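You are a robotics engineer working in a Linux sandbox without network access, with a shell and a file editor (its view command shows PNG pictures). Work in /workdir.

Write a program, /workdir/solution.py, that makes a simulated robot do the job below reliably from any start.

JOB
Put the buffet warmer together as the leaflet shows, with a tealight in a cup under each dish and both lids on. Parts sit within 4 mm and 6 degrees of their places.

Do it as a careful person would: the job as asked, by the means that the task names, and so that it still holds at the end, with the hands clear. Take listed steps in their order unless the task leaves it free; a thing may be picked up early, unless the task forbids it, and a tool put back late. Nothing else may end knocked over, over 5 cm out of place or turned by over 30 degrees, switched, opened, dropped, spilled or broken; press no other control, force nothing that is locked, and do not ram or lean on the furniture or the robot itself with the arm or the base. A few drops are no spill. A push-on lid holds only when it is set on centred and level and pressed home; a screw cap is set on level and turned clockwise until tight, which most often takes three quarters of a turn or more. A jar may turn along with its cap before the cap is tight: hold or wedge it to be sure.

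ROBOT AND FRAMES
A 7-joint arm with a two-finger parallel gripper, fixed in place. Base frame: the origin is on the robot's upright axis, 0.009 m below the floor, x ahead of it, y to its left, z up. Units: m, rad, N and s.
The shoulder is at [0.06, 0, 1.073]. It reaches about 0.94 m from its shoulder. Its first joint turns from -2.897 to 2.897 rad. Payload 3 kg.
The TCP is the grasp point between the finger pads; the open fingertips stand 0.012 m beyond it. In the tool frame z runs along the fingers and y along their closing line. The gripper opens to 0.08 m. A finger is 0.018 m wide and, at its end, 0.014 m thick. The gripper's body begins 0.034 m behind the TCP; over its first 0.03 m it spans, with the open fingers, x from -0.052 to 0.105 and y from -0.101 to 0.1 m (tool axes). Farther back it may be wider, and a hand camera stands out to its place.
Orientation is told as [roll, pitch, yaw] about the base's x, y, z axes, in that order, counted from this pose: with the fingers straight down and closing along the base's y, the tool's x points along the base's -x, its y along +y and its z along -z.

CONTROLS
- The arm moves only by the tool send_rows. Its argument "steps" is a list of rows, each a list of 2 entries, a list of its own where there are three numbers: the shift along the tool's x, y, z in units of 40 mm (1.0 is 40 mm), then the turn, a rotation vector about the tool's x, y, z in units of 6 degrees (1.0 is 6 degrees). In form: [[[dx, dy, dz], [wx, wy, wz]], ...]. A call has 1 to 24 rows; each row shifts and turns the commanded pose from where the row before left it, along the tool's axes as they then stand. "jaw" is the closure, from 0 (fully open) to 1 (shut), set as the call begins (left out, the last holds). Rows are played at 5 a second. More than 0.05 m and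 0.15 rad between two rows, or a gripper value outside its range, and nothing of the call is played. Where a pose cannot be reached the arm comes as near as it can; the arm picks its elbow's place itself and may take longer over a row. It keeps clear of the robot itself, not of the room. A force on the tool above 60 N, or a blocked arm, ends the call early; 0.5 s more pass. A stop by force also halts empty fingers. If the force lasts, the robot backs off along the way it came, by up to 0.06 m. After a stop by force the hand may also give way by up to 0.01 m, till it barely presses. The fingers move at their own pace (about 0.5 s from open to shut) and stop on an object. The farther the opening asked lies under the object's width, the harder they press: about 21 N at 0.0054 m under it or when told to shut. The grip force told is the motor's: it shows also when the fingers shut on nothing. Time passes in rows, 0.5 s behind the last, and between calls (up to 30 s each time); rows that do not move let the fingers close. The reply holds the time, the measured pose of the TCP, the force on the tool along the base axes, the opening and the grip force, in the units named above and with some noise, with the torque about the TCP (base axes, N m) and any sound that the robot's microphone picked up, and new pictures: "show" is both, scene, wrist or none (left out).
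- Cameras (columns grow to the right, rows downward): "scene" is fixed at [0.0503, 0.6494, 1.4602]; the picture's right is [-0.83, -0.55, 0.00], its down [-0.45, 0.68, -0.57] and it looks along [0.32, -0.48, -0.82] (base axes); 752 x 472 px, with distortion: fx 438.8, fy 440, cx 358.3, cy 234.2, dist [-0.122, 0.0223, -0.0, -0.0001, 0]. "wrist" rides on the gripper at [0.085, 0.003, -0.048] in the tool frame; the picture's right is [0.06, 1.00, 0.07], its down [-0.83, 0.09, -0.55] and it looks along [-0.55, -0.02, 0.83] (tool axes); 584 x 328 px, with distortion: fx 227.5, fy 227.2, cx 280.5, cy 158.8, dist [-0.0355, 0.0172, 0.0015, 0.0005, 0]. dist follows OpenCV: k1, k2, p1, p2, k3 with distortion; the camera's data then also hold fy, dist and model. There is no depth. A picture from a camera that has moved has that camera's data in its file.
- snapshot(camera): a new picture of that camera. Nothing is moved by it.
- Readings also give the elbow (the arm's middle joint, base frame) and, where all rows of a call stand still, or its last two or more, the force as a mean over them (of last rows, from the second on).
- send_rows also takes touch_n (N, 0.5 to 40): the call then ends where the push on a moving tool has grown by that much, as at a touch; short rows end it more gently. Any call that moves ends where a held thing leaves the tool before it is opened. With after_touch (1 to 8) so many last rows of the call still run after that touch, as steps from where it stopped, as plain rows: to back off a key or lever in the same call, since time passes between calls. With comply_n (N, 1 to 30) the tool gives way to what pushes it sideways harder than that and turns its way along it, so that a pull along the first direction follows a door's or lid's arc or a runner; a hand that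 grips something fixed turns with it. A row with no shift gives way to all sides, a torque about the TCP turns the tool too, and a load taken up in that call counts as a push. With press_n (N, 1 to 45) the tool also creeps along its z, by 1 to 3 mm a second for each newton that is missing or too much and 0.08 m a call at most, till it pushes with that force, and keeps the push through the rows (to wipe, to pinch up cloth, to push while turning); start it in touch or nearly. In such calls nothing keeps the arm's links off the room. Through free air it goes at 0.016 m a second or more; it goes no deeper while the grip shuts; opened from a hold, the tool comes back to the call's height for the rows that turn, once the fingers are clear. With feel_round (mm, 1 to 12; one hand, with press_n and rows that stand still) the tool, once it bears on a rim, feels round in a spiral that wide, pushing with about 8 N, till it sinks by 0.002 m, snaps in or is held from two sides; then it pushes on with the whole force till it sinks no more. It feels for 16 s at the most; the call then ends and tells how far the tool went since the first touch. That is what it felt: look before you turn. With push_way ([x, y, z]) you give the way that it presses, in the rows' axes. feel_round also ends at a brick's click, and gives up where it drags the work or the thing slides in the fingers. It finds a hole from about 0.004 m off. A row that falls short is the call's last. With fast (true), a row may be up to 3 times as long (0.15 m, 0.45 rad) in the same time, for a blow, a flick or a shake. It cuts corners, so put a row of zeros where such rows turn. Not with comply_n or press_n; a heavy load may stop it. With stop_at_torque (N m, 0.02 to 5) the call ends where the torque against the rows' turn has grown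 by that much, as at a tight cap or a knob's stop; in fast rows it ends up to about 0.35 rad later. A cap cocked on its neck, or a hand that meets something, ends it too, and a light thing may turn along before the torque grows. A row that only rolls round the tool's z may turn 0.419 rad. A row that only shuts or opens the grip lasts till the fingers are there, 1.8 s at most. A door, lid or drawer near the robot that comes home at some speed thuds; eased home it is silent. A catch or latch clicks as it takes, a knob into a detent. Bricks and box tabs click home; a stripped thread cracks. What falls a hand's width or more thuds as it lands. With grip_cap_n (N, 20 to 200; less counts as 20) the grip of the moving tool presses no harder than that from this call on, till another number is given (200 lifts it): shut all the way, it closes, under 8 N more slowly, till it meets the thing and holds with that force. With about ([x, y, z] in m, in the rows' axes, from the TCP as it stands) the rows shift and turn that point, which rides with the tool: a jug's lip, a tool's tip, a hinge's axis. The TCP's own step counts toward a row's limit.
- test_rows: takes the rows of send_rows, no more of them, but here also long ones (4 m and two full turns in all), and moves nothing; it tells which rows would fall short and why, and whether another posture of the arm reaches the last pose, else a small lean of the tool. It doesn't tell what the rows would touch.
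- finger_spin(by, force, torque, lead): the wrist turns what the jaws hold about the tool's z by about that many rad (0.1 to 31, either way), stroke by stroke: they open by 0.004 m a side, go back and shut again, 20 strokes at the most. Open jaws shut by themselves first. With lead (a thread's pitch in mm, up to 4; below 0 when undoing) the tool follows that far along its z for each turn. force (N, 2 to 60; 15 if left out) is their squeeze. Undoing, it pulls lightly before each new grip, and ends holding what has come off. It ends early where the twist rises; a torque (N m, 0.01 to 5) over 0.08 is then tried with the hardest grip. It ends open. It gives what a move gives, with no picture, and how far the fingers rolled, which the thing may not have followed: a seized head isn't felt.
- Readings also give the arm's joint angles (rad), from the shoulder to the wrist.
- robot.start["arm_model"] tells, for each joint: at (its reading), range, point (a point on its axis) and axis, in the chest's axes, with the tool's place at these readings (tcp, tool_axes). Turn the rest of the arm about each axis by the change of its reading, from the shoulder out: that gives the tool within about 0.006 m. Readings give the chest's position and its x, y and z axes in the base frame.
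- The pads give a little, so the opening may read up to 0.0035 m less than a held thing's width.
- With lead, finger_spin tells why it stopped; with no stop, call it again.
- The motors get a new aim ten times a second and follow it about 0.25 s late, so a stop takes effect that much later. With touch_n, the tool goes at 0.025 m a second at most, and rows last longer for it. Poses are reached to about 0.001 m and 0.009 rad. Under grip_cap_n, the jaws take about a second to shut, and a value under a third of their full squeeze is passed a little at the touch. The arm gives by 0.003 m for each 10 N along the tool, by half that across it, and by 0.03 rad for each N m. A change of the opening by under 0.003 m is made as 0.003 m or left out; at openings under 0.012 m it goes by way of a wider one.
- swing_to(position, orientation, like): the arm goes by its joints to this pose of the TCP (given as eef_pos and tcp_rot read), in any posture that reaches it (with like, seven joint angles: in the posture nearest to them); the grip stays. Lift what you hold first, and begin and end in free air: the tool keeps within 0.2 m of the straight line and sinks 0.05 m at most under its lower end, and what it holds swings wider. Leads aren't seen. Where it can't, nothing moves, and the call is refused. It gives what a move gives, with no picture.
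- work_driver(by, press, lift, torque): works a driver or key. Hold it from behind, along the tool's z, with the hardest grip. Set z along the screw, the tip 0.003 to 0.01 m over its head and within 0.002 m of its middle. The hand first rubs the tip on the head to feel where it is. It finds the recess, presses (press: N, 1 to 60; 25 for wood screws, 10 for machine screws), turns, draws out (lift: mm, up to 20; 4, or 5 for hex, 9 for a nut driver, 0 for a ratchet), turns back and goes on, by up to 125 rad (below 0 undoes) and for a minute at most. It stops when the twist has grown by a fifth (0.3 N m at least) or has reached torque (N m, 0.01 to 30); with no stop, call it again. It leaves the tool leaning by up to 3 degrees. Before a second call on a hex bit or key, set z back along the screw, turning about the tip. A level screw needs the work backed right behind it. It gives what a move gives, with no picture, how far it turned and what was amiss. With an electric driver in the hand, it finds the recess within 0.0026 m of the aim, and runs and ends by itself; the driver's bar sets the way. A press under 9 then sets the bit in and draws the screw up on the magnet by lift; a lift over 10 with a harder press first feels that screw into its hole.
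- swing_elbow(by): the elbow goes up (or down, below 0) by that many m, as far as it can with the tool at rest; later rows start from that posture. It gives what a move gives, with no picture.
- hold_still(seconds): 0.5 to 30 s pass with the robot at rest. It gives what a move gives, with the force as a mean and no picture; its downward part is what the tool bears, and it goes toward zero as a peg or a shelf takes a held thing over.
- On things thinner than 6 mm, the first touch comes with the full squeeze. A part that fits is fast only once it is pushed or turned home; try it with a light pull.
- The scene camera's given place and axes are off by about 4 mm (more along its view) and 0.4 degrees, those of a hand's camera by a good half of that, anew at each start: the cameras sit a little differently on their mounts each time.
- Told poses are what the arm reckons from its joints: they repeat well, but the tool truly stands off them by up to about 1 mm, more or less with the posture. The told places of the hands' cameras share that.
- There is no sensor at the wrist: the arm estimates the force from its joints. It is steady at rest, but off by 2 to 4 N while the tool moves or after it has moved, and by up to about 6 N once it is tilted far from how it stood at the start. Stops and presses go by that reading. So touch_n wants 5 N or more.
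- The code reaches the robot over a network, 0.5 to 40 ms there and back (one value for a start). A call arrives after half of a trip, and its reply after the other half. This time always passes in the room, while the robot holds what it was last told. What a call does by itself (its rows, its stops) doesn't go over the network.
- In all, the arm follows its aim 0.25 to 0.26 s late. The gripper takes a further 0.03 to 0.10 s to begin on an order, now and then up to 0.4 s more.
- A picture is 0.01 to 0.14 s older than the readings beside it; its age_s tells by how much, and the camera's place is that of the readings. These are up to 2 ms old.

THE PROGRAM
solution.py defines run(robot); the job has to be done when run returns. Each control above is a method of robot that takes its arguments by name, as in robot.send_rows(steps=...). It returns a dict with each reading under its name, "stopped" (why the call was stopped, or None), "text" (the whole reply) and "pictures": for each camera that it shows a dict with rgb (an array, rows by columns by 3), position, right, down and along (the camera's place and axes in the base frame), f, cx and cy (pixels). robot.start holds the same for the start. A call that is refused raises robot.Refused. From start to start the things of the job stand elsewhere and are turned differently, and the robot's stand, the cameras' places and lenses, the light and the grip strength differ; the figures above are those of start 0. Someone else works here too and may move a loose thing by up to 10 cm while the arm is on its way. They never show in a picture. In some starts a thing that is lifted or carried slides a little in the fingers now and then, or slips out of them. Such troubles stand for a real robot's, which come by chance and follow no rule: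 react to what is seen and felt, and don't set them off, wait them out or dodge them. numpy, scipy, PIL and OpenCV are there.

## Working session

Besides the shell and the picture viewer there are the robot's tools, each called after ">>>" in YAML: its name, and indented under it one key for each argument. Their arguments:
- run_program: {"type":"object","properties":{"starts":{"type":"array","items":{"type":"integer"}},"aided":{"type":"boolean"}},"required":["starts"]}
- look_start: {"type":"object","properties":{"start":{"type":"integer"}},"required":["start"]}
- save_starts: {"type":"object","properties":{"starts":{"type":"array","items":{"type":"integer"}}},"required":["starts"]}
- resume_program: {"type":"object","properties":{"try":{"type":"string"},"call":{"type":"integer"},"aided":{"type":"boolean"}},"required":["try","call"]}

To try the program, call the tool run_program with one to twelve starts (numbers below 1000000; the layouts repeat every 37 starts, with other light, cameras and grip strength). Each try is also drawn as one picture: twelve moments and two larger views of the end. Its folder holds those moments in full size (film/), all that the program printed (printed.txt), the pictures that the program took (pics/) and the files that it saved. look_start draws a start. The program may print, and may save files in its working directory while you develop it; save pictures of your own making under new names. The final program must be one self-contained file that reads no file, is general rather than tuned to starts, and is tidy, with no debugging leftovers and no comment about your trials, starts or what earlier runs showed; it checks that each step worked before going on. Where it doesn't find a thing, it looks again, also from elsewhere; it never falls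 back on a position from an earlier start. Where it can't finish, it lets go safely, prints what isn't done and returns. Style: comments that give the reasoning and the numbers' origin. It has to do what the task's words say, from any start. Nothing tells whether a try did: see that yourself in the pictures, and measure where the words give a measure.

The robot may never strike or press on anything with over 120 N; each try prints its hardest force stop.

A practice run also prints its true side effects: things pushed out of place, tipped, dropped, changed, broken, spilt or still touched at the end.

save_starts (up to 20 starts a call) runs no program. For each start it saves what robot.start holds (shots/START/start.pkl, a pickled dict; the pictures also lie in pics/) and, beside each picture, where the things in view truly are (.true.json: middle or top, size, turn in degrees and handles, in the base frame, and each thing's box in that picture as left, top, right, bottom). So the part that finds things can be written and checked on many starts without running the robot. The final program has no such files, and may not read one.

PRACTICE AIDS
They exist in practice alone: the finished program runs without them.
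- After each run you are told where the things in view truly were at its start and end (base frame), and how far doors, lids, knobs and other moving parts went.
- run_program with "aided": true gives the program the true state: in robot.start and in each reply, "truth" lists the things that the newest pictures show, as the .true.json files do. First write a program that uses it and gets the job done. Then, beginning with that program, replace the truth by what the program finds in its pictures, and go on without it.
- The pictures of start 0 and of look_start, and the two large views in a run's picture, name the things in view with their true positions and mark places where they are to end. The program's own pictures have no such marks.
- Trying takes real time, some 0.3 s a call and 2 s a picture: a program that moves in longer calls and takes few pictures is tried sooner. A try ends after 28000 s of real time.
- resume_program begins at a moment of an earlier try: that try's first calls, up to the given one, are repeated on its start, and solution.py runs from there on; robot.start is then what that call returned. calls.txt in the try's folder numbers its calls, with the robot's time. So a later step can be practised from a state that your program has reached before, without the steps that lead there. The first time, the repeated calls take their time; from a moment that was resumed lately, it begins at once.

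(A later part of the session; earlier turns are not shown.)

```bash
cd /workdir/dev; wc -l src/*; cat src/70_job.py
```

```text
    98 src/00_head.py
   305 src/10_shapes.py
   295 src/20_vision.py
   100 src/30_search.py
   190 src/40_arm.py
   359 src/50_plan.py
   337 src/60_scene.py
   480 src/70_job.py
  2164 total
# ---------------------------------------------------------------- building

MOST_SETBACKS = 20      # about two for each part

# How far a part may sit off its grip, along and about the tool's axes. Flat pads leave it free
# only in their own plane; the frame, a dish and a panel held by a tab also sag, and a knob may roll.
IN_HAND = {name: np.array([2 * MM, 0.3 * MM, 2 * MM, 0.003, 0.04, 0.001]) for name in STEPS}
IN_HAND["frame"] = np.array([2 * MM, 0.3 * MM, 2 * MM, 0.04, 0.04, 0.001])
IN_HAND["panel"] = np.array([2 * MM, 0.5 * MM, 2 * MM, 0.02, 0.04, 0.02])
IN_HAND["dish"] = np.array([2 * MM, 0.5 * MM, 2 * MM, 0.06, 0.04, 0.001])
IN_HAND["lid"] = np.array([2 * MM, 0.5 * MM, 2 * MM, 0.02, 0.04, 0.04])
DISH_SAG = np.radians(2)    # by which its weight, 50 mm beside the pads, tips a dish in the pinch
MOST_ROLL = 0.33            # at which one end of the gripper's body has come down to the pads' height

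# Should a part catch on its seat's edge, it is aimed this much to each side in turn.
ASIDES = MM * np.array([(0, 0, 0), (0, 0, 0), (0, 1.5, 0), (0, -1.5, 0), (1.5, 0, 0), (-1.5, 0, 0)])


def offset(part, seat):
    return part.middle() - part.moved_to(seat.pose).middle()


def slid(part, hand):
    """Where its weight may have taken a held part: down, a dish round its rim, a fallen panel round its tab."""
    depth = part.top() - (hand @ tip_points(0))[:, 2].min()
    poses = [part.pose.shifted(-sink * Z) for sink in np.arange(3 * MM, depth, 1.5 * MM)]
    if part.name == "dish":
        across = hand.R[:, 1] * np.sign((hand.inv() @ part.at(0, 0, DISH.top))[1])
        pinch = part.at(*(part.pose.inv() @ hand @ (6 * MM * Z))[:2] / (MM * part.scale), DISH.under_rim)
        # The swing ends after a quarter turn, with the rim flat between the pads.
        poses += [pose.turned(swing * np.cross(Z, across), pinch)
                  for swing in np.arange(0.08, 1.65 - part.pose.tilt, 0.04) for pose in (part.pose, *poses[:1])]
    axis = rising_axis(part.pose)
    if part.name == "panel" and abs(axis @ hand.R[:, 1]) > 0.7:
        # The hand may have turned by 45 degrees since it swung, so it can hang to either side.
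        swings = sorted(np.arange(-0.8, max(0.8, part.pose.tilt + 0.15), 0.05), key=abs)
        poses += [part.pose.turned(swing * axis, part.at(*PINCHED_TAB)).shifted(-sink * Z)
                  for sink in (0, 3 * MM, 6 * MM) for swing in swings]
    return poses


def is_sunk(part, seat):
    """Is the part down in its seat, well within the 4 mm and 6 degrees asked, but for leaning panels?"""
    off = offset(part, seat)
    play = 9 * MM if part.name in ("panel", "frame") else 3.2 * MM
    askew = abs(wrap(part.pose.yaw - seat.pose.yaw, np.pi)) if part.shape.period else 0
    # A seated part may seem 1.5 mm too high at one side; one that hangs on a rim or a tab, 4 mm at least.
    rise = off[2] + np.max(part.shape.skin[:, :2] @ part.pose.R[2, :2])
    return norm(off[:2]) < play and abs(rise) < 2.7 * MM and askew < 0.06 and part.pose.tilt < 0.1


class Builder:
    """Takes the leaflet's steps in their order, and repeats one until it is seen to have worked."""

    def __init__(self, robot):
        self.arm = Arm(robot)
        self.scene = Scene(self.arm)
        self.tried = []         # grips that have failed in this step
        self.spot = None        # where the work is, and so where to look after a setback
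        self.held = None        # the part in the fingers,
        self.hold = None        # its pose in the tool's frame
        self.origin = None      # and the pose that it was taken from

    def lacking(self):
        """The steps that are still open, each with its number of parts."""
        names = [part.name for part in self.scene.placed]
        return {name: step.count - names.count(name) for name, step in STEPS.items()
                if names.count(name) < step.count}

    def free_seats(self, name):
        step, placed = STEPS[name], self.scene.placed
        seats = [Seat(carrier, upright(np.array(place) * MM * carrier.scale, step.yaw))
                 for carrier in placed if carrier.name == step.carrier for place in step.places]
        return [seat for seat in seats
                if not any(part.name == name and norm(offset(part, seat)) < 0.02 for part in placed)]

    def open_seats(self, part):
        """The free seats for a part that nothing else has fallen across."""
        strays = [other for other in self.scene.loose if other is not part]
        return [seat for seat in self.free_seats(part.name) if not part.moved_to(seat.pose).lies_under(strays)]

    def off_place(self, point):
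        """How far a point is beside the nearest of the places, as they are counted from the base."""
        return min(((point - self.scene.base.at(*place)) * (1, 1, 0)
                    for step in STEPS.values() for place in step.places), key=norm)

    def accept(self, part):
        """Count a loose part as placed if it sits in one of the free seats."""
        part.seat = next((seat for seat in self.free_seats(part.name) if is_sunk(part, seat)), None)
        if part.seat:
            self.scene.loose.remove(part)
            self.scene.placed.append(part)
            self.tried = []
            # Its height and lean are known better from the seat than from the pictures.
            if part.name != "panel":
                part.pose = upright(part.middle(), part.pose.yaw).at_height(part.seat.pose.p[2])
        return bool(part.seat)

    def plan(self, parts):
        """The best move of one of these parts to a seat. A fallen panel may have to go by way of its board."""
        best, options = None, [(part, Planner(self.scene, part), self.open_seats(part)) for part in parts]
        for part, planner, seats in options:
            best = planner.best(part, seats, self.tried, best.cost if best else np.inf) or best
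        for part, planner, seats in options:
            if not best and part.name == "panel":
                best = planner.best(part, planner.lay_byes(part, seats), self.tried)
            if not best and not part.shape.period and not is_overturned(part):
                best = planner.best(part, seats, self.tried, given=rolled_grips(part))
        return best

    def review(self, views):
        for gone in self.scene.review(views, self.spot):
            self.spot = gone.middle()
            raise Setback(f"a {gone.name} is not where it should be")

    def examine(self, part, yaw, last=False):
        """Measure a part and its neighbours from close by: along `yaw`, first or `last`, and from the side."""
        arm, scene = self.arm, self.scene
        self.spot = part.middle()
        aside = yaw - np.copysign(1.4, yaw - bearing(self.spot - arm.shoulder) - 0.8)
        scene.travel(arm.pose.at_height(max(arm.pose.p[2], scene.table + 0.17)))
        arm.grip(FULL_OPENING)
        views = [scene.look(self.spot, way) for way in ((aside, yaw) if last else (yaw, aside))]
        self.review(views)
        if not part.shape.period:
            scene.find_top(part, views)
        if not scene.confirm(part, views):
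            raise Setback(f"the {part.name} cannot be made out")

    def grasp(self, plan):
        """Go to the part, make sure that it is still there, and close the fingers on it."""
        arm, scene = self.arm, self.scene
        part, grip = plan.part, plan.grip
        arm.grip(grip.opening)
        # The last look is taken with the fingertips 25 mm over the part.
        rise = part.top() - (part.pose @ grip.hand).p[2] + 37 * MM
        scene.travel((part.pose @ grip.hand).shifted(rise * Z))
        share = scene.track(part, [scene.picture()], SLID)
        # From so low, a fallen panel's black paint may shine; there the fingers have to tell.
        if share is not None and share < (GONE + SEEN) / 2 and not is_flat(part):
            raise Setback(f"the {part.name} has been moved")
        hand = part.pose @ grip.hand
        self.tried.append(hand)
        up = unit(Z - hand.R[:, 1] * hand.R[2, 1])
        near = hand.shifted((rise - 20 * MM) * up)
        arm.go(near, touch_n=8)
        arm.settle(near, near.p)
        self.close_on(part, grip)

    def close_on(self, part, grip):
        """Go the last bit by feel; the opening then tells whether the part is between the fingers."""
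        arm, hand = self.arm, part.pose @ grip.hand
        arm.move(hand, stride=0.003, touch_n=6)
        if norm(arm.pose.p - hand.p) > 4 * MM:
            raise Setback(f"the hand met something on its way to the {part.name}")
        # A tealight is wax in thin foil; the rest is steel.
        arm.grip(0, 6, grip_cap_n=25 if part.name == "tealight" else 60)
        if not 0.6 * grip.width < arm.opening < grip.width + 4 * MM:
            arm.grip(grip.opening)
            raise Setback(f"the fingers missed the {part.name}")
        # The pads centre the part and turn it square to themselves; other errors stay.
        error = hand.inv() @ arm.pose
        self.hold = (grip.hand @ Pose(error.p * (1, 0, 1), turn(rotvec(error.R) * Y))).inv()
        self.held, self.origin = part, arm.pose @ self.hold
        # A dish that has swung down is still held, by the faces of its rim.
        arm.load_width = (DISH.top - DISH.under_rim) * MM if part.name == "dish" else arm.opening

    def see_hold(self):
        """Measure how the held part sits in the fingers. Returns the view."""
        arm, scene, part = self.arm, self.scene, self.held
        view = scene.picture()
        arm.check_hold()
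        part.pose = arm.pose @ self.hold
        others, slides = scene.others(part), slid(part, arm.pose)
        if part.name == "panel" and abs(self.hold.R[1, 1]) > 0.7:
            part.pose = locate_edge_on(part, view, others, arm.pose, slides)
        else:
            pose, share = locate(part, [view], others, IN_HAND[part.name], arm.pose, slides)
            part.pose = pose if share and share > SEEN else part.pose
        self.hold = arm.pose.inv() @ part.pose
        return view

    def lift(self):
        self.arm.go(self.arm.pose.shifted(25 * MM * Z), stride=0.006)

    def comes_along(self, grip):
        """Lift the part that has just been gripped. Returns whether it is still as deep in the fingers."""
        self.lift()
        if self.held.name == "dish":
            self.hold = self.hold.turned(np.copysign(DISH_SAG, self.hold.p[1]) * X, np.zeros(3))
        self.see_hold()
        return norm((self.hold @ grip.hand).p) < 7 * MM

    def pick_up(self, plan):
        self.grasp(plan)
        if not self.comes_along(plan.grip):
            # The fingers stay around it while they take it anew, or a panel could topple.
            self.arm.move(self.origin @ self.hold.inv(), stride=1.5 * MM, touch_n=6)
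            self.open_hand(plan.grip.opening)
            self.close_on(plan.part, plan.grip)
            if not self.comes_along(plan.grip):
                raise Setback(f"the {plan.part.name} keeps sliding in the fingers")

    def stand_up(self, plan):
        """Make use of it if a fallen panel swings about its tab. Returns a new plan."""
        arm, panel = self.arm, plan.part
        planner, seats, yaw = Planner(self.scene, panel), self.open_seats(panel), arm.spin(arm.pose)
        to_foot = heading(yaw) @ (panel.pose.p - arm.pose.p)
        leans_out = self.hold.R[2, 2] < -np.cos(np.radians(55))
        if leans_out:
            # Swinging under its whole weight, it would work its way out of the pads' corners.
            arm.play(planner.raising(panel, arm.pose))
        arm.go(arm.pose.at_height(self.scene.table + 0.17), stride=0.008)
        self.see_hold()
        if not leans_out:
            # Friction stops the swing early; turning the fingers the panel's way takes up some of the rest.
            self.scene.travel(arm.drawn_in(hand_pose(arm.pose.p + 0.07 * Z, yaw, np.copysign(0.35, to_foot))), panel)
            self.see_hold()
        self.origin = Pose(self.origin.p, panel.pose.R)
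        held = [plan.grip._replace(hand=self.hold.inv())]
        plan = planner.best(panel, seats, given=held) or planner.best(panel, planner.lay_byes(panel, seats), given=held)
        if not plan:
            raise Setback("the panel hangs so that it cannot be set in")
        return plan

    def carry(self, goal):
        """Take the held part to 25 mm over where it would begin to sink into a seat at the goal."""
        part = self.held
        part.pose = self.arm.pose @ self.hold
        hand = goal.shifted((STEPS[part.name].entry * part.scale + 25) * MM * Z) @ self.hold.inv()
        # Turning on the spot is no small move: the gripper's body is 0.2 m wide.
        if norm((goal.p - part.pose.p)[:2]) < 12 * MM and norm(rotvec(goal.R @ part.pose.R.T)) < 0.12:
            self.arm.go(hand, stride=0.006)
        else:
            self.scene.travel(hand, part)

    def sight_in(self, seat):
        """See the held part and what it goes onto in one picture, so that the camera's errors cancel."""
        view, carrier = self.see_hold(), seat.carrier
        # A dish goes wherever the frame sways.
        for part in (carrier.seat.carrier, carrier) if carrier.name == "dish" else (carrier,):
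            share = self.scene.track(part, [view], IN_SEAT[part.name])
            if share is not None and share < GONE and part in self.scene.placed:
                self.spot = part.middle()
                raise Setback(f"the {part.name} is not where it was")

    def aim(self, plan):
        """So that the parts' plays do not add up, 0.6 mm of each is spent toward the true place."""
        seat, off = plan.seat.pose, self.off_place(plan.seat.pose.p)
        seat = seat.shifted(-unit(off) * min(norm(off), 0.6 * MM))
        return seat @ release(self.held, self.hold.inv(), self.arm.opening, plan.tilt)

    def lower(self, goal):
        """Lower the held part gently toward the goal, until it is there or touches something."""
        arm, part = self.arm, self.held
        depth = (STEPS[part.name].entry * part.scale + 4) * MM
        # A dish arrives tilted; going along its own axis keeps its foot in the middle of the hole.
        over = goal.shifted(depth * (goal.R[:, 2] if goal.tilt < 0.15 else Z))
        arm.move(over @ self.hold.inv(), touch_n=8)
        arm.settle(over @ self.hold.inv(), over.p)
        arm.check_hold()
        # Half a millimetre too deep presses with under 2 N. A stop comes 0.25 s late, so slowly.
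        down = goal.p - (arm.pose @ self.hold).p - 0.5 * MM * Z
        if arm.move(arm.pose.shifted(down), stride=max(1.5 * MM, depth / 22), touch_n=6):
            arm.move(arm.pose.shifted(MM * Z))
        arm.check_hold()

    def is_down(self, goal):
        return (self.arm.pose @ self.hold).p[2] - goal.p[2] < STEPS[self.held.name].slack * MM

    def open_hand(self, opening):
        arm = self.arm
        self.scene.shift(self.held, arm.pose @ self.hold @ self.held.pose.inv())
        self.held, arm.load_width = None, 0
        arm.grip(opening, 4)

    def let_go(self):
        """Open just enough to be clear of the part, and rise slowly until the fingers are past it."""
        self.open_hand(self.arm.opening + 10 * MM)
        self.arm.move(self.arm.pose.shifted(0.04 * Z), stride=0.01)

    def set_down(self, plan):
        """Put the held part into its seat. It is let go only once it has gone all the way down."""
        part, seat = plan.part, plan.seat
        for aside in ASIDES:
            self.carry(self.aim(plan))
            self.sight_in(seat)
            if part.name == "dish" and abs(self.hold.R[1, 2]) > np.sin(MOST_ROLL):
                raise Setback("the dish has swung down in the fingers")
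            self.lower(self.aim(plan) @ Pose(aside))
            # The far end of the frame can pry the fingers apart before a touch is felt.
            if part.name == "frame" and self.is_down(self.aim(plan)):
                self.sight_in(seat)
            # A part that is only half righted is laid on its seat, where it cannot roll away.
            if norm(plan.tilt) > 0.7:
                return self.let_go()
            if self.is_down(self.aim(plan)):
                self.let_go()
                part.pose = seat.pose
                return
            self.lift()
        raise Setback(f"the {part.name} does not go into its seat")

    def aim_back(self):
        """The pose that the held part was taken from, tipped by what the hand cannot make up for by rolling."""
        part, hand = self.held.moved_to(self.origin), self.origin @ self.hold.inv()
        axis = unit(np.cross(Z, self.arm.pose.R[:, 1]) @ self.arm.pose.R @ hand.R.T)
        roll = np.arctan2(hand.R[2, 1], hand.R[:, 1] @ np.cross(axis, Z))
        tipped = part.moved_to(part.pose.turned((roll - np.clip(roll, -MOST_ROLL, MOST_ROLL)) * axis, part.middle()))
        return tipped.pose.shifted((part.foot() - tipped.foot()) * Z)

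    def put_back(self):
        """Set the held part down where it was taken from."""
        for aside in ASIDES[1:]:
            self.carry(self.aim_back())
            self.see_hold()
            self.lower(self.aim_back() @ Pose(aside))
            if self.is_down(self.aim_back()):
                break
        self.let_go()

    def drag(self, panel):
        """Slide a flat panel into reach under the fingertips, whose pads hold it better than the table does."""
        arm = self.arm
        path = Planner(self.scene, panel).pull(panel, self.free_seats("panel"))
        if path:
            arm.grip(PULL_OPENING)
            self.scene.travel(path[0].shifted(20 * MM * Z))
            arm.move(path[0].shifted(-3 * MM * Z), stride=1.5 * MM, touch_n=6)
            for goal in path[1:]:
                down = (-Z @ arm.pose.R).tolist()
                if arm.move(goal.at_height(arm.pose.p[2]), stride=5 * MM, twist=0.04, press_n=8, push_way=down):
                    break
            panel.pose = arm.pose @ path[0].inv() @ panel.pose
            self.spot = panel.middle()

    def tip_back(self, dish):
        """Push the top of a dish that lies on its side; after 20 mm it rolls back onto its foot."""
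        planner, skin = Planner(self.scene, dish), dish.skin()
        top, back = skin[skin[:, 2] > dish.top() - 5 * MM].mean(0), -heading(bearing(dish.pose.R[:, 2]))
        strokes = [[hand_pose(top + by * MM * back, yaw, lean) for by in (-28, 30)]
                   for lean in (0, 0.3, -0.3) for yaw in np.radians(np.arange(0, 360, 30))]
        costs = [sum(planner.cost(hand, 0, np.inf) for hand in stroke) for stroke in strokes]
        if min(costs) < np.inf:
            start, end = strokes[np.argmin(costs)]
            self.arm.grip(0)
            self.scene.travel(start)
            self.arm.move(end, stride=3 * MM, touch_n=8)

    def add_one(self, name):
        """Put one more part of this kind into its seat, and see that it sits there."""
        arm = self.arm
        loose = [part for part in self.scene.loose if part.name == name]
        if not loose:
            raise Setback(f"no {name} is in sight")
        # What has fallen onto the warmer may sit in a seat already, or block one.
        part, plan = min(loose, key=lambda part: norm(self.off_place(part.middle()))), self.plan(loose)
        if plan and norm(self.off_place(part.middle())) > 0.01:
            part = plan.part
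        self.examine(part, arm.spin(plan.part.pose @ plan.grip.hand if plan else arm.pose), last=True)
        if self.accept(part):
            return
        if name == "dish" and part.pose.tilt > 1:
            self.tip_back(part)
            raise Setback("the dish lay on its side")
        plan = self.plan([part])
        if not plan:
            if is_flat(part):
                self.drag(part)
            raise Setback(f"the {name} could not be gripped where it was")
        self.pick_up(plan)
        if name == "panel" and norm(rotvec(self.hold.R @ plan.grip.hand.R)) > 0.1:
            plan = self.stand_up(plan)
        self.set_down(plan)
        self.examine(part, arm.spin(arm.pose))
        if not self.accept(part):
            raise Setback(f"the {name} does not yet sit right")

    def is_crooked(self, part):
        """Has a placed part, which can still be reached, used up more than its share of the 4 mm allowed?"""
        framed = "frame" not in self.lacking()
        if part.name == "panel":
            # It stands by itself up to 1.7 degrees. Once the frame is on, it goes with that.
            return part.pose.tilt > np.radians(1) and not framed
        # A dish stays within its play of the frame and of its lid.
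        limits = {"frame": 1.7 * MM, "lid": 2.3 * MM} if framed else {"tealight": 2.8 * MM}
        return norm(self.off_place(part.middle())) > limits.get(part.name, np.inf)

    def set_straight(self, part):
        """Slide a crooked part to its place without taking it out."""
        arm = self.arm
        plan = Planner(self.scene, part).best(part, [part.seat], self.tried)
        if plan:
            self.examine(part, arm.spin(part.pose @ plan.grip.hand), last=True)
        if plan and self.is_crooked(part):
            self.grasp(plan)
            seat = part.seat.pose
            goal = upright(seat.p - self.off_place(seat.p), part.pose.yaw + wrap(seat.yaw - part.pose.yaw, np.pi))
            hand = goal.at_height(self.origin.p[2] + PANEL_FALL * (part.name == "panel")) @ self.hold.inv()
            arm.settle(hand, hand.p)
            self.let_go()
            self.examine(part, arm.spin(arm.pose))

    def inspect(self):
        """Measure the finished warmer and its base in the same pictures."""
        scene = self.scene
        self.spot = scene.base.middle()
        views = scene.corner_views()
        scene.track(scene.base, views, 2 * SLID)
        self.review(views)

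    def straighten(self):
        """Set all crooked parts straight, in up to three rounds."""
        for rounds_left in (3, 2, 1, 0):
            if not self.lacking():
                self.inspect()
            if not rounds_left or not any(map(self.is_crooked, self.scene.placed)):
                break
            for part in filter(self.is_crooked, self.scene.placed):
                self.set_straight(part)

    def withdraw(self):
        """Put back what is held, and rise clear of everything."""
        arm = self.arm
        try:
            if self.held:
                arm.check_hold()
                self.put_back()
        except Setback:
            self.held.pose = arm.pose @ self.hold
            self.spot = self.held.middle()
            if not arm.has_lost_load():
                arm.move(arm.pose.at_height(self.scene.table + 14 * MM), stride=0.003, touch_n=6)
                self.let_go()
            self.held, arm.load_width = None, 0
        arm.move(arm.pose.at_height(max(arm.pose.p[2], self.scene.table + 0.23)), stride=0.015)
        arm.grip(FULL_OPENING)
        arm.unwind(hand_pose(arm.pose.p, bearing(arm.pose.p - arm.shoulder)))

    def build(self):
        for attempt in range(MOST_SETBACKS):
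            # Steps of the golden angle never repeat a view.
            self.scene.slant = 0.6 * np.sin(2.4 * attempt)
            try:
                if self.spot is None:
                    self.scene.survey()
                    self.spot = self.scene.base.middle()
                else:
                    self.withdraw()
                    self.scene.take_stock(self.spot)
                # What has not been found cannot be kept clear of. Low parts may turn up later,
                # and so may a panel that the other one has fallen on.
                for name in filter(self.scene.missing, KIT):
                    if attempt < 2 or name == "panel" and not any(map(is_flat, self.scene.loose)):
                        raise Setback(f"a {name} has not been found")
                self.straighten()
                while self.lacking():
                    self.add_one(next(iter(self.lacking())))
                    self.straighten()
                for part in filter(self.is_crooked, self.scene.placed):
                    if norm(self.off_place(part.middle())) > 3.6 * MM:
                        raise Setback(f"a {part.name} sits too far off its place")
                return
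            except (Setback, self.arm.robot.Refused) as why:
                print(f"Setback: {why}.")
        raise Setback("there were too many setbacks")


def run(robot):
    builder = Builder(robot)
    try:
        builder.build()
        print("The buffet warmer is complete.")
    except Setback as why:
        left = ", ".join(f"{count} x {name}" for name, count in builder.lacking().items())
        print(f"Stopped, because {why}. Not done: {left or 'setting the top straight'}.")
    try:
        builder.withdraw()
    except robot.Refused as why:
        print(f"The hand could not be taken clear: {why}")
```

```bash
cd /workdir/dev; cat t58.py; python3 t58.py 058_start2001 273 288 290 294 296 300 305 310 317 325 332 354
```

```text
from lib import *
from PIL import Image
d='/workdir/runs/%s/pics/'%sys.argv[1]
ims=[]
for n in sys.argv[2:]:
    im=gam(np.array(Image.open(d+'%03d_wrist.png'%int(n)).convert('RGB')),.7).copy()
    cv2.putText(im,n,(5,20),0,.6,(255,255,0),1); ims.append(im)
if len(ims)%2: ims.append(ims[0]*0)
Image.fromarray(np.vstack([np.hstack(ims[i:i+2]) for i in range(0,len(ims),2)])).save('/workdir/view/ev.png')
```

View /workdir/view/ev.png

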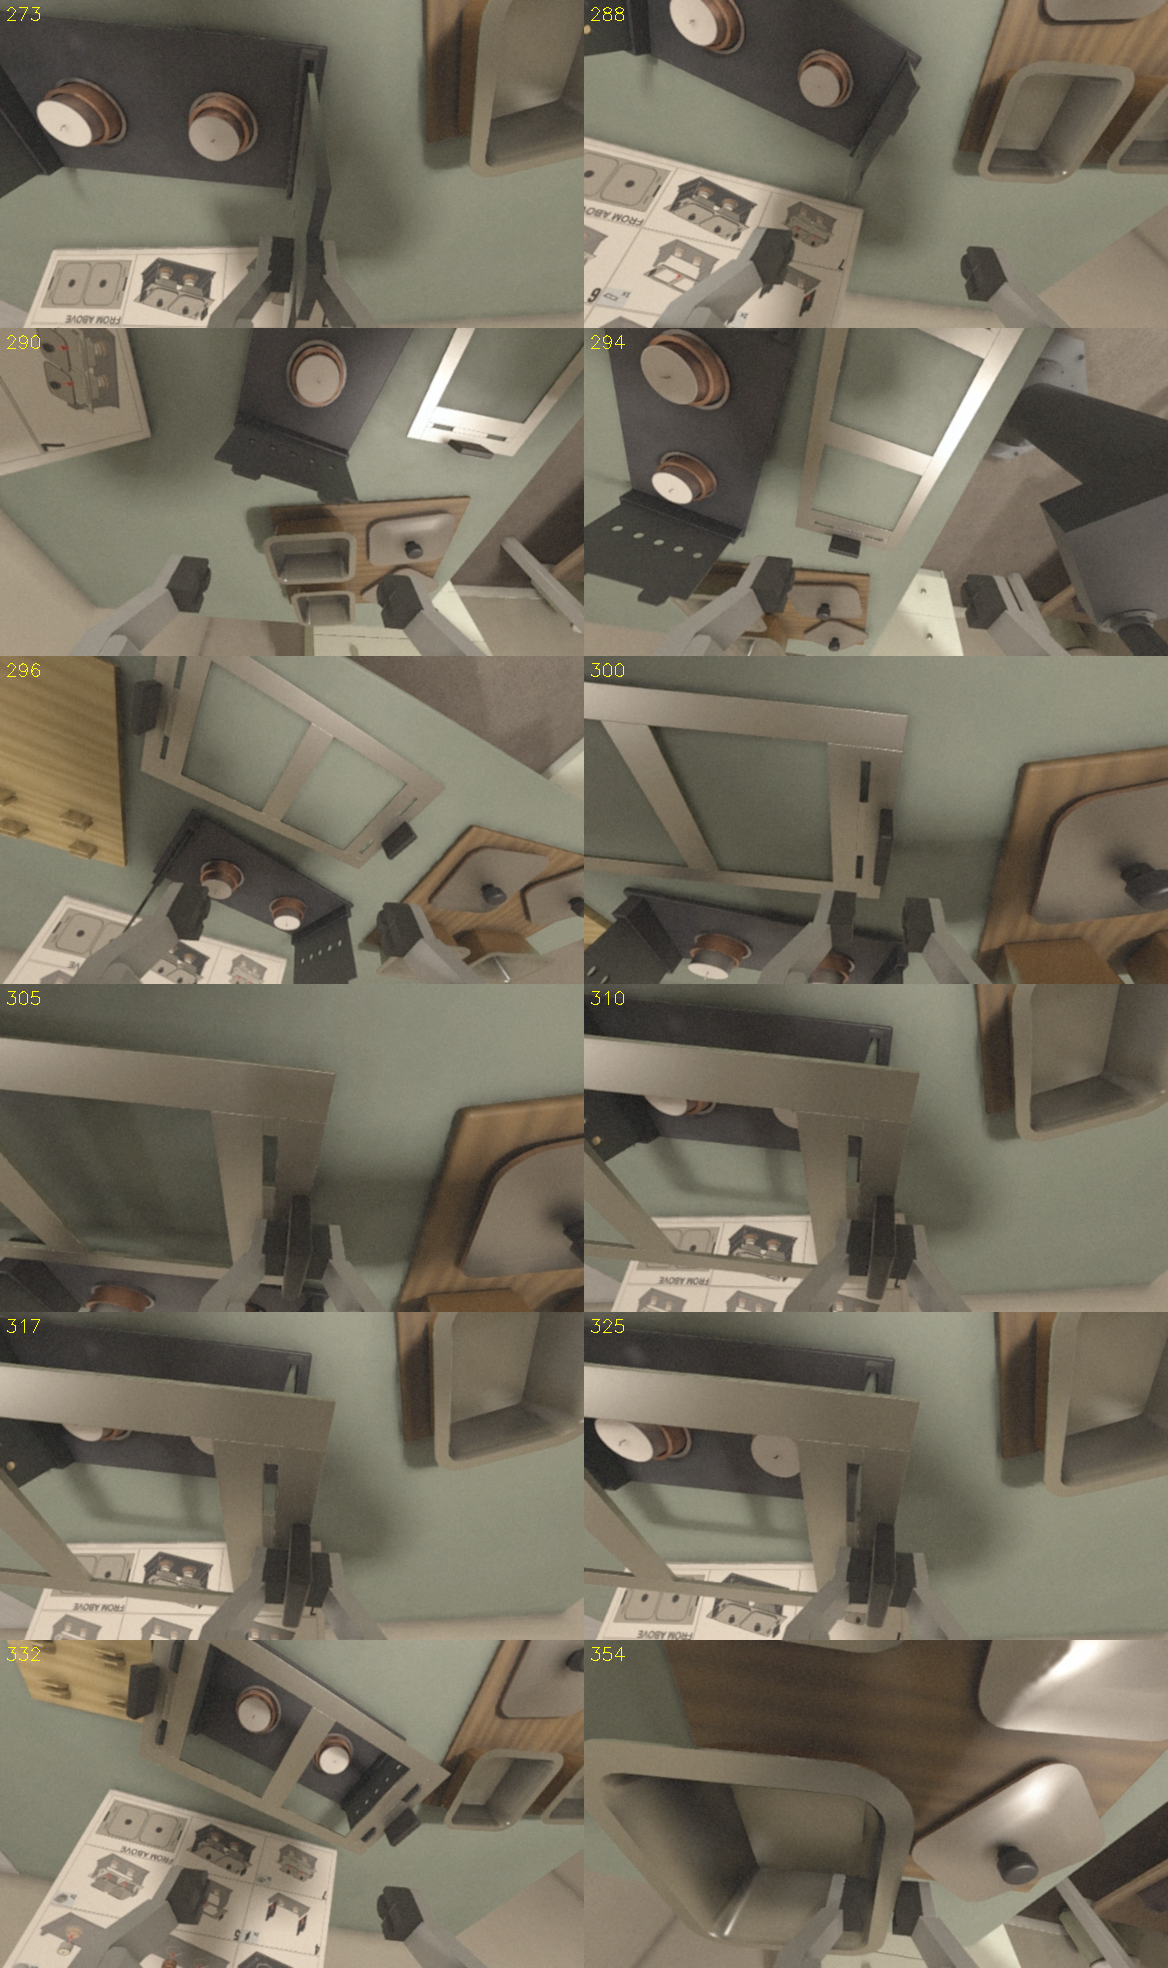

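```bash
cd /workdir/dev; cat src/40_arm.py src/60_scene.py
```

```text
# --------------------------------------------------------------------- arm

DOWN = np.diag([-1.0, 1.0, -1.0])       # the tool's axes at roll, pitch and yaw 0
# The units and limits of `send_rows`.
ROW_SHIFT, ROW_TURN, ROWS_PER_CALL, FULL_OPENING = 0.04, np.radians(6), 24, 0.08
STILL = [[0, 0, 0], [0, 0, 0]]


class Setback(Exception):
    """A step did not go as planned; it may be tried again."""


def hand_pose(p, yaw, lean=0.0):
    """The hand with its camera looking along `yaw`; `lean` points the fingers that way too."""
    return Pose(p, turn(yaw * Z) @ turn(-lean * Y) @ DOWN)


def split_turn(R):
    """The yaw of an upright hand and the shortest tilt from it to R, in that hand's axes."""
    axis = np.cross(-Z, R[:, 2])
    tilt = unit(axis) * np.arctan2(norm(axis), -R[2, 2])
    plumb = turn(-tilt) @ R
    return bearing(-plumb[:, 0]), tilt @ plumb


def shortfall(room, least, ample):
    """A cost for having less room than is ample; infinite below the least."""
    return np.inf if room < least else max(0.0, (ample - room) / (ample - least)) ** 2


class Arm:
    """Moves the tool along straight lines and keeps the latest readings."""

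    def __init__(self, robot):
        self.robot = robot
        model = robot.start["arm_model"]
        point, axis = np.array(model["point"]), unit(model["axis"])
        self.limits = np.array(model["range"])
        self.shoulder = point[1] + robot.start["chest position"]
        upper, fore, hand = point[3] - point[1], point[5] - point[3], model["tcp"] - point[5]
        self.links = norm(upper), norm(fore)
        self.cranks = np.arccos(unit(upper) @ axis[2]), np.arccos(unit(fore) @ axis[4])
        self.wrist = hand @ axis[6], norm(np.cross(hand, axis[6]))
        self.load_width = 0.0   # the opening on what is held
        self.take(robot.start)
        self.camera = self.pose.inv() @ robot.start["pictures"]["wrist"]["position"]

    def take(self, reply):
        self.reply = reply
        self.pose = Pose(reply["eef_pos"], Rotation.from_euler("xyz", reply["tcp_rot"]).as_matrix() @ DOWN)
        self.opening = reply["gripper_width"]
        self.joints = np.array(reply["joint angles"], float)

    def posture(self, pose):
        """Joint angles for a pose, with the elbow straight up, and how much reach is left."""
        (upper, fore), z = self.links, pose.R[:, 2]
        forearm = unit((pose.p - self.shoulder) * (1, 1, 0))
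        # The wrist is cranked toward the forearm, whose direction in turn depends on the wrist.
        for _ in range(8):
            crank = unit(forearm - z * (forearm @ z))
            wrist = pose.p - self.wrist[0] * z - self.wrist[1] * crank - self.shoulder
            span, out = norm(wrist), heading(bearing(wrist))
            bend = np.arccos(np.clip((span ** 2 - upper ** 2 - fore ** 2) / (2 * upper * fore), -1, 1))
            q2 = (np.arccos(wrist[2] / span) - self.cranks[0]
                  - np.arctan2(fore * np.sin(bend), upper + fore * np.cos(bend)))
            q4 = bend + sum(self.cranks)
            forearm = out * np.sin(q2 + q4) + Z * np.cos(q2 + q4)
        hinge, level = unit(np.cross(forearm, z)), np.cross(Z, out)
        q5 = np.arctan2(np.cross(level, hinge) @ forearm, level @ hinge)
        q7 = np.arctan2(np.cross(hinge, pose.R[:, 1]) @ z, hinge @ pose.R[:, 1])
        middle = self.limits[6].mean()
        q = np.array([bearing(wrist), q2, 0, q4, q5, np.arccos(forearm @ z), middle + wrap(q7 - middle)])
        return q, upper + fore - span

    def strain(self, pose):
        """A cost for poses near the arm's limits; infinite for those beyond them."""
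        q, spare = self.posture(pose)
        to_stop = np.minimum(q - self.limits[:, 0], self.limits[:, 1] - q).min()
        # A leaning hand has to be able to come upright, too, without the last joint passing its stop.
        if abs(bearing(pose.p - self.shoulder) - self.spin(pose) - q[6]) > np.pi:
            return np.inf
        # Joints 5 and 7 line up where joint 6 is 0; near there the wrist may flip over.
        return (shortfall(spare, 2 * MM, 14 * MM) + shortfall(to_stop, 0.08, 0.3)
                + shortfall(q[5], 0.15, 0.35) + shortfall(1.5 - abs(q[4]), 0, 0.6)
                + shortfall(-pose.R[2, 2], 0.3, 0.55))

    def wrist_balls(self, pose):
        """The middles of the balls that the wrist may fill; the forearm joins it from one side.

        The arm picks its elbow's place itself. That swings the forearm by up to 0.3 rad, and the
        wrist round the tool by the more, the nearer forearm and tool are to one line.
        """
        q, _ = self.posture(pose)
        play = np.arctan2(0.3, np.sin(q[5]))
        hinge = np.array([(self.wrist[1], side, -self.wrist[0]) for side in (0, 0.04, 0.08)])
        return np.vstack([pose @ Pose(R=turn((swing - q[6]) * Z)) @ hinge for swing in (-play, 0, play)])

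    def drawn_in(self, pose):
        """The pose, shifted toward the arm's axis until 15 mm of reach are left."""
        lack = max(0, 15 * MM - self.posture(pose)[1])
        return pose.shifted(-lack * unit((pose.p - self.shoulder) * (1, 1, 0)))

    def spin(self, pose):
        """The hand's yaw, counted so that the last joint need not pass its stop."""
        middle = bearing(pose.p - self.shoulder) - self.limits[6].mean()
        return middle + wrap(split_turn(pose.R)[0] - middle)

    def between(self, a, b, stride=0.04, twist=0.12):
        """Poses from a (left out) to b, at most a stride and a twist apart."""
        yaws = self.spin(a), self.spin(b)
        tilts = split_turn(a.R)[1], split_turn(b.R)[1]
        swing = np.hypot(yaws[1] - yaws[0], norm(tilts[1] - tilts[0]))
        count = int(np.ceil(max(norm(b.p - a.p) / stride, swing / twist, 1e-6)))
        way = [Pose(a.p + s * (b.p - a.p),
                    turn((yaws[0] + s * (yaws[1] - yaws[0])) * Z) @ DOWN
                    @ turn(tilts[0] + s * (tilts[1] - tilts[0])))
               for s in np.arange(1, count) / count]
        # Turning a leaning hand swings the wrist about, perhaps farther out than at either end.
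        return [self.drawn_in(pose) if swing > 0.2 else pose for pose in way] + [b]

    def play(self, poses, rest=1, show=None, **options):
        """Run through these poses, one a row. Returns why the arm stopped early, or None."""
        rows = []
        for a, b in zip([self.pose] + poses, poses):
            step = a.inv() @ b
            # A row may shift by 50 mm at most.
            count = 1 + int(norm(step.p) / 0.048)
            shift = (step.p / count / ROW_SHIFT).tolist()
            rows += [[shift, [0, 0, 0]]] * (count - 1) + [[shift, (rotvec(step.R) / ROW_TURN).tolist()]]
        rows += [STILL] * rest
        while rows:
            steps, rows = rows[:ROWS_PER_CALL], rows[ROWS_PER_CALL:]
            if show and not rows:
                options["show"] = show
            self.take(self.robot.send_rows(steps=steps, **options))
            if self.reply["stopped"]:
                break
        return self.reply["stopped"]

    def move(self, *goals, stride=0.04, twist=0.12, **options):
        poses = []
        for a, b in zip((self.pose,) + goals, goals):
            poses += self.between(a, b, stride, twist)
        return self.play(poses, **options)

    def has_lost_load(self):
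        # A panel that has slid to the very tips still reads two thirds of its width.
        return self.load_width > 0 and self.opening < 0.45 * self.load_width

    def check_hold(self):
        if self.has_lost_load():
            raise Setback("the part slipped out of the fingers")

    def go(self, goal, **options):
        """A move through free air: it has to arrive, and with its load."""
        if norm(goal.p - self.pose.p) > 2 * MM or norm(rotvec(goal.R @ self.pose.R.T)) > 0.02:
            stopped = self.move(goal, **options)
            self.check_hold()
            # At full stretch the arm may fall a little short without having met anything.
            if norm(goal.p - self.pose.p) > (6 * MM if stopped else 20 * MM):
                raise Setback("the hand met something" if stopped else "the hand's aim is out of reach")

    def settle(self, goal, point):
        """Bring a point that rides with the hand to within 0.4 mm of where the goal puts it.

        The joints stick until their aim is about 1 mm or 0.009 rad ahead, so the error is fed
        back a few times, and turns below that are made up for by shifting.
        """
        local = goal.inv() @ point
        for _ in range(5):
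            error = point - self.pose @ local
            askew = norm(rotvec(goal.R @ self.pose.R.T)) > 0.008
            if not askew and norm(error * (1, 1, 0.5)) < 0.4 * MM:
                break
            if self.move(goal if askew else self.pose.shifted(error), stride=0.01):
                break

    def unwind(self, pose):
        """If the wrist has flipped over or the elbow has snapped through, swing to this pose's usual posture."""
        flipped = norm((self.joints - self.posture(self.drawn_in(self.pose))[0])[4:]) > 1.8
        pose = self.drawn_in(pose)
        if (flipped or self.joints[3] < sum(self.cranks)) and self.strain(pose) < np.inf:
            angles = Rotation.from_matrix(pose.R @ DOWN).as_euler("xyz")
            self.take(self.robot.swing_to(position=pose.p.tolist(), orientation=angles.tolist(),
                                          like=self.posture(pose)[0].tolist()))

    def grip(self, opening, rest=3, **options):
        self.play([], rest, jaw=float(np.clip(1 - opening / FULL_OPENING, 0, 1)), **options)


# ------------------------------------------------------------ keeping track

# Large parts come first, since they hide small ones and rule out look-alikes.
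KIT = {"base": 1, "frame": 1, "panel": 2, "dish": 2, "lid": 2, "tealight": 2, "cup": 2}
# How they may lean (rad): with one side up on a board, by about its thickness in their own radius.
LEANS = {"base": (0,), "frame": (0, 0.05), "panel": (0, 0.07), "dish": (0, 0.11), "lid": (0, 0.11),
         "tealight": (0, 0.2, 0.4), "cup": (0, 0.17, 0.33)}
# After a fall, large parts may be propped up on others, and small ones lie any way round.
PROPPED = (0, 0.12, 0.24, 0.36, 0.48)
TUMBLED = np.pi * np.array((0, 14, 7, 1, 13, 2, 12, 6, 8, 5, 9, 3, 11, 4, 10)) / 14
# The turns that lay a panel on its face, and a dish on its rim and the edge of its foot.
ON_FACE, ON_SIDE = np.pi / 2 * X, (1.25 * X, 1.25 * Y)
ON_TABLE = (0, 0.003, 0.006, 0.009)     # heights of a foot, from the table's up to a board's
USUAL_TABLE = 0.74      # a dining table's height; the search for the true one begins here

# A part that is there shows 0.7 to 0.95 of its edges. Clutter bears out about 0.4.
PLAINLY, FIRMLY, SEEN, GONE = 0.74, 0.65, 0.55, 0.42

# Doubts for `fit`, in level axes along the part: one that is free, one that lies level, and one that can
# only have slid a little. The panels can lean 2.4 degrees, which shifts the frame by 4.5 mm.
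FREE = np.repeat([4 * MM, 0.1], 3)
LEVEL = np.array([0.01, 0.01, 0.01, 0.001, 0.001, 0.05])
SLID = np.array([1.5 * MM, 1.5 * MM, 0.05 * MM, 2e-4, 2e-4, 0.01])
SWAYED = np.array([5 * MM, 1.5 * MM, 0.05 * MM, 2e-4, 2e-4, 0.01])
LEANING = np.array([1 * MM, 0.5 * MM, 0.05 * MM, 0.05, 2e-4, 0.005])
IN_SEAT = {**dict.fromkeys(SHAPES, SLID), "panel": LEANING, "frame": SWAYED}

Guess = namedtuple("Guess", "part score views")


class Scene:
    """Knows where the parts are, and moves the camera about to find out."""

    def __init__(self, arm):
        self.arm = arm
        self.mount = Mount(3 * MM, 0.005)   # a good half of the fixed camera's 4 mm and 0.4 degrees
        self.base = None
        self.loose = []
        self.placed = []        # the base, and what has been seen to sit in its seat
        self.guesses = []       # what the latest search has turned up
        self.fixtures = []      # the panels' board with its holders, and the leaflet
        self.table = USUAL_TABLE
        self.scale = 0.96       # of a middling kit, until this one's has been measured
        self.slant = 0.0        # added to the yaw of every look, so that a second try sees other sides

    @property
    def parts(self):
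        return self.placed + self.loose

    @property
    def large_parts(self):
        return [part for part in self.parts if part.shape.period]

    def others(self, part):
        return [other for other in self.parts if other is not part]

    def missing(self, name):
        return KIT[name] - sum(part.name == name for part in self.parts)

    def picture(self):
        # A picture may be 0.14 s older than the readings, so the arm comes to rest first.
        self.arm.play([], 2, show="wrist")
        fingers = [Part("finger", self.arm.pose @ upright(side * self.arm.opening / 2 * Y, yaw))
                   for side, yaw in ((1, 0), (-1, np.pi))]
        return View(self.arm.reply["pictures"]["wrist"], self.mount, fingers)

    def travel(self, goal, held=None):
        """Go up, across and down. A load is carried low, so that it has not far to fall."""
        arm = self.arm
        load = arm.pose.inv() @ held.skin() if held else np.zeros((0, 3))
        height = Planner(self, held).travel_height(arm.pose, goal, load)
        # The empty hand also stays over anything that may have been moved: panels stand 0.12 m tall.
        height = max(height, 0 if held else self.table + 0.16)
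        pace = dict(stride=0.025, twist=0.09) if held else {}
        for pose in (arm.pose, goal):
            arm.go(arm.drawn_in(pose.at_height(max(height, pose.p[2]))), **pace)
            if not held:
                arm.unwind(arm.pose)
        arm.go(goal, touch_n=8)

    def look(self, target, yaw, height=0.19, back=0.5, lean=0.0, over=0.16):
        """A picture from `height` above the target and `back` times that short of it.

        The wish gives way to the arm's reach, and the tool stays `over` the table.
        """
        out = bearing(target - self.arm.shoulder)
        hand = hand_pose(target, out + np.clip(wrap(yaw - out - 0.8) + 0.8 + self.slant, -1.6, 3.2), lean)
        eye = target + height * (Z - back * heading(self.arm.spin(hand)))
        hand = hand.shifted(eye - hand @ self.arm.camera)
        hand = hand.at_height(max(hand.p[2], self.table + over))
        for _ in range(80):
            if self.arm.strain(hand) < 0.5:
                break
            # The arm works best about 0.6 m from its axis.
            offset = (hand.p - self.arm.shoulder) * (1, 1, 0)
            hand = hand.shifted(0.015 * unit(offset) * np.sign(0.6 - norm(offset)))
        clear = Planner(self).travel_height(hand, hand)
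        self.travel(hand.at_height(max(hand.p[2], clear)))
        return self.picture()

    def shift(self, part, motion):
        """Move a part together with all that it carries."""
        part.pose = motion @ part.pose
        for rider in self.placed:
            if rider.seat and rider.seat.carrier is part:
                self.shift(rider, motion)

    def track(self, part, views, doubt=FREE):
        """Follow a part from where it is thought to be. Returns its support, None if it is hidden."""
        pose, share = locate(part, views, self.others(part), doubt)
        # All places are counted from the base, so it takes more to believe that it has moved.
        if share and share > (FIRMLY if part is self.base else SEEN):
            self.shift(part, pose @ part.pose.inv())
        return share

    def confirm(self, part, views, doubt=FREE):
        return (self.track(part, views, doubt) or 0) > SEEN

    def find_top(self, part, views):
        """Settle which way up a cup or tealight is: its outline is the same, but its foot is bare."""
        others = self.others(part)
        if relief(part, views, others) > 1.8:
            return
        # From the usual height a wick is one pixel wide, so each end in sight gets a look from half as far.
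        guesses = part, part.moved_to(part.pose.turned(np.pi * part.pose.R[:, 0], part.middle()))
        for axis in (guess.pose.R[:, 2] for guess in guesses if guess.pose.tilt < 2):
            yaw = bearing(0.3 * heading(self.arm.spin(self.arm.pose)) - axis) - self.slant
            views = views + [self.look(part.middle(), yaw, 0.11, 0.7, over=0)]
        part.pose = max(guesses, key=lambda guess: relief(guess, views, others)).pose

    def review(self, views, spot, least=GONE, spared=()):
        """Follow all parts near a spot. Forget and return those whose place is plainly empty."""
        gone = []
        lids = [part for part in self.parts if part.name == "lid"]
        framed = any(part.name == "frame" and part.top() > self.table + 0.1 for part in self.parts)
        for part in self.parts:
            placed = part in self.placed
            # A lid leaves only 2 mm of a dish's rim in sight, and its own edge would pass for that.
            hidden = part.name == "dish" and part.lies_under(lids) > 0.3
            # The frame leaves one long side of the base in sight, along which a fit could wander.
            hidden |= framed and part is self.base
            if norm((part.pose.p - spot)[:2]) < (0.3 if placed else 0.15) and not hidden:
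                share = self.track(part, views, IN_SEAT[part.name] if placed else FREE)
                part.doubtful &= (share or 0) <= PLAINLY
                # What is under the frame is dimly seen, but cannot get away.
                caged = framed and placed and part.foot() < self.table + 0.03
                if share is not None and share < least and not caged and part not in spared:
                    gone.append(part)
        for part in gone:
            self.forget(part)
        return gone

    def forget(self, part):
        for group in (self.placed, self.loose):
            if part in group:
                group.remove(part)
        for rider in [rider for rider in self.placed if rider.seat and rider.seat.carrier is part]:
            self.forget(rider)

    def is_possible(self, part):
        """A part can be neither in the table nor in another part, but for a tealight in a cup."""
        skin, middle = part.skin(), part.middle()[None]
        for other in self.others(part):
            pair = {part.name: part, other.name: other}
            # Up to this far off, a part's own edges would bear out a second one of its kind.
            if len(pair) == 1 and norm(other.middle() - middle) < (50 if is_flat(other) else 12) * MM:
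                return False
            if set(pair) == {"cup", "tealight"} and pair["tealight"].foot() > pair["cup"].foot() + 2 * MM:
                continue
            if other.blocks(middle, middle, MM):
                return False
            # Dishes and channels count as solid, and a seated panel has a fifth of itself in its channel.
            allowed = 1 if other.name == "dish" else 0.3 if set(pair) == {"base", "panel"} else 0.15
            if other.blocks(skin, skin, -1.5 * MM).mean() > allowed:
                return False
        return part.foot() > self.table - 5 * MM

    def refine(self, part, views):
        """Fit a guess to the views. Returns whether it is worth keeping."""
        fit([part], views, self.parts, FREE)
        if (support(part, views, self.parts) or 0) < GONE or not self.is_possible(part):
            return False
        # But for its small tabs, a fallen panel looks the same end for end.
        twins = [part.pose.turned(np.pi * part.pose.R[:, 1], part.at(0, 0, length / 2))
                 for length in (PANEL.top, TAB.top) if is_flat(part)]
        part.pose, _ = locate(part, views, self.parts, FREE, also=twins)
        # A part can lie in so many ways that one would always fit some corner or the edge of a lid.
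        covers = [other for other in self.large_parts if other.name != part.name]
        return part.pose.tilt < 0.45 or (weakest_support(part, views, self.parts) > 0.48
                                         and part.lies_under(covers) < 0.3)

    def search(self, name, volume, leans, heights=ON_TABLE, rest=(0, 0, 0)):
        """Guess where the missing parts of a kind are, and take a plain match at once."""
        for lean in leans:
            if self.missing(name):
                new = volume.candidates(name, self.scale, stances(name, lean, rest), heights, 10)
                new = [Guess(part, score, volume.views) for score, part in new if self.refine(part, volume.views)]
                self.guesses += new
                if self.adopt(new, PLAINLY):
                    self.adopt_rest(name, PLAINLY)

    def adopt(self, guesses, least):
        """Take the best of these guesses, if its support exceeds the least. Returns whether it did."""
        rated = [(support(part, views, self.parts) or 0, score, part) for part, score, views in guesses
                 if part not in self.parts and self.is_possible(part)]
        share, score, part = max(rated, key=lambda entry: sum(entry[:2]), default=(0, 0, None))
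        # Clutter may do well by one of the two measures, but not by both.
        if share <= least or score + share < 1.12:
            return False
        part.doubtful = share <= PLAINLY
        self.add(part)
        return True

    def adopt_rest(self, name, least=SEEN):
        """Each find changes what hides the other guesses and what they are seen against."""
        for _ in range(self.missing(name)):
            self.adopt([guess for guess in self.guesses if guess.part.name == name], least)

    def add(self, part):
        if part.name == "base":
            self.base, self.placed = part, [part]
        else:
            self.loose.append(part)

    def search_all(self, volume, thorough):
        """Search for parts as they come, then in the likeliest ways to end a fall, or in all."""
        for name in KIT:
            self.search(name, volume, LEANS[name])
        self.search("panel", volume, PROPPED if thorough else PROPPED[:2], rest=ON_FACE)
        for rest in ON_SIDE:
            self.search("dish", volume, LEANS["dish"], rest=rest)
        for name in ("tealight", "cup"):
            self.search(name, volume, TUMBLED if thorough else TUMBLED[:3], np.arange(0, 0.04, 0.003))
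        if thorough:
            # A panel may lie on the holders or stand askew in them; the rest may lie as high as the frame.
            self.search("panel", volume, PROPPED, np.arange(0.015, 0.04, 0.006), ON_FACE)
            self.search("panel", volume, np.arange(0, 0.7, 0.1), np.arange(0, 0.03, 0.006))
            for name in ("frame", "dish", "lid"):
                self.search(name, volume, PROPPED, np.arange(0, 0.135, 0.006))

    def find_fixtures(self, volume):
        """Note what else the hand has to keep clear of. These plain outlines match to 0.75 and more."""
        self.fixtures = []
        for name, scale, height in (("board", self.scale, 0), ("leaflet", 1, 3 * MM)):
            # Both have their high end away from the robot.
            turns = [R for R in stances(name) if R[:, 1] @ (self.base.pose.p - self.arm.shoulder) > 0]
            found = volume.candidates(name, scale, turns, [height], 15)
            part = best_match(found, volume.views, self.parts, LEVEL * (1, 1, 0.1, 1, 1, 1), FIRMLY)
            self.fixtures += [part] if part else []

    def spot_base(self, view):
        """The rough place of the base, if this view shows it. Height and size cannot be told apart yet."""
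        volume = Volume([view], upright(self.arm.shoulder).at_height(USUAL_TABLE), (1, 1), 5 * MM)
        turns, heights = stances("base", cell=5 * MM), (-0.04, -0.02, 0, 0.02, 0.04)
        base = best_match(volume.candidates("base", self.scale, turns, heights, 12), [view], [], LEVEL, SEEN)
        if base:
            ray = base.pose.p - view.pose.p
            yield upright(view.pose.p + ray * (USUAL_TABLE - view.pose.p[2]) / ray[2], base.pose.yaw)

    def base_guesses(self):
        """First from the fixed camera, then from a sweep of the hand's at the shoulder's height."""
        yield from self.spot_base(View(self.arm.robot.start["pictures"]["scene"], Mount(4 * MM, 0.007)))
        for way in (0.7, 0, -0.7, -1.4, 1.4, 2.1):
            self.travel(hand_pose(self.arm.shoulder + 0.5 * heading(way + self.slant), way + self.slant))
            yield from self.spot_base(self.picture())

    def overview(self, base, over=0.16):
        """Views of the base and of both its sides. Turning and leaning the hand shows how the camera sits."""
        out = bearing(base.p - self.arm.shoulder)
        out += wrap(base.yaw + np.pi / 2 - out, np.pi)
        middle = upright(base.p, out)
        # ahead of the base, to its left, the hand's yaw, the camera's height, the hand's lean
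        stations = ((-0.15, 0.36, 3.0, 0.3, 0), (-0.08, 0.36, 0, 0.33, 0), (0, 0.35, -1.5, 0.33, 0),
                    (0, 0, -1.5, 0.25, 0.25), (-0.08, 0, 0, 0.33, 0), (0, 0, 0, 0.27, -0.35),
                    (-0.08, -0.33, 0, 0.33, 0), (0, -0.33, 1.5, 0.33, 0), (-0.1, -0.3, 3.0, 0.3, 0),
                    (-0.05, 0, 3.0, 0.27, 0), (0, 0, 1.5, 0.25, 0.25))
        return [self.look(middle @ (ahead, left, 0), out + yaw, height, 0.5 + 0.7 * lean, lean, over)
                for ahead, left, yaw, height, lean in stations]

    def corner_views(self):
        """From beyond its two nearest corners, the base shows its ends and a side even under the frame."""
        base = self.base
        corners = [(base.at(x * BASE.half[0], y * BASE.half[1], 0), bearing(base.pose.R @ (-x, -y, 0)))
                   for x, y in product((-1, 1), repeat=2)]
        corners.sort(key=lambda corner: norm(corner[0] - self.arm.shoulder))
        return [self.look(corner, inward, 0.25) for corner, inward in corners[:2]]

    def whole_table(self, views):
        return Volume(views, upright(self.base.pose.p, self.base.pose.yaw), (0.7, 0.35))

    def survey(self):
        """Find the base, calibrate the camera on it and find the other parts beside it."""
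        for guess in self.base_guesses():
            views = self.overview(guess)
            (_, base), = Volume(views, guess, (0.22, 0.16)).candidates(
                "base", self.scale, stances("base"), np.arange(-0.04, 0.04, 0.003), 1)
            fit([base], views, [], LEVEL, (9, 8, 7, 6, 5, 5, 4, 4, 3, 3, 2, 1.5), calibrate=True)
            if (support(base, views, []) or 0) > FIRMLY:
                self.add(base)
                self.table, self.scale = base.pose.p[2], base.scale
                volume = self.whole_table(views)
                for name in KIT:
                    self.search(name, volume, LEANS[name])
                    self.adopt_rest(name)
                large = self.large_parts
                fit(large, views, self.parts, np.r_[LEVEL, np.tile(FREE, len(large) - 1)], calibrate=True)
                self.table, self.scale = base.pose.p[2], base.scale
                for part in self.parts:
                    part.scale = self.scale
                self.find_fixtures(self.whole_table(views))
                return
            self.mount.error = np.zeros(6)
        raise Setback("the warmer's base is nowhere to be seen")

    def find_missing(self, views, spot):
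        """Search near the spot, and if need be look over the whole table."""
        self.guesses = []
        self.search_all(Volume(views, upright(spot), (0.22, 0.22)), thorough=True)
        if any(map(self.missing, KIT)):
            self.search_all(self.whole_table(views + self.overview(self.base.pose, 0.23)), thorough=False)
        for name in KIT:
            self.adopt_rest(name)

    def take_stock(self, spot):
        """After a surprise: look all round the spot for whatever has moved."""
        spot = np.r_[spot[:2], self.table]
        out = bearing(spot - self.arm.shoulder)
        views = [self.look(spot, out + yaw, 0.29, 0.45, over=0.23) for yaw in (-1.5, 0, 1.5, 3.0)]
        self.review(views, spot, SEEN, spared=self.placed)
        # What was never plainly seen may be clutter, and has to win against all other guesses again.
        self.loose = [part for part in self.loose if not part.doubtful]
        self.find_missing(views, spot)
        # What has fallen may hide what is in place, so that is judged only now.
        if self.review(views, spot, SEEN, spared=self.loose):
            self.find_missing(views, spot)
```

```bash
cd /workdir/dev; python3 t58.py 058_start2001 361 363 366 368 375 397
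```

```text
(no output)
```

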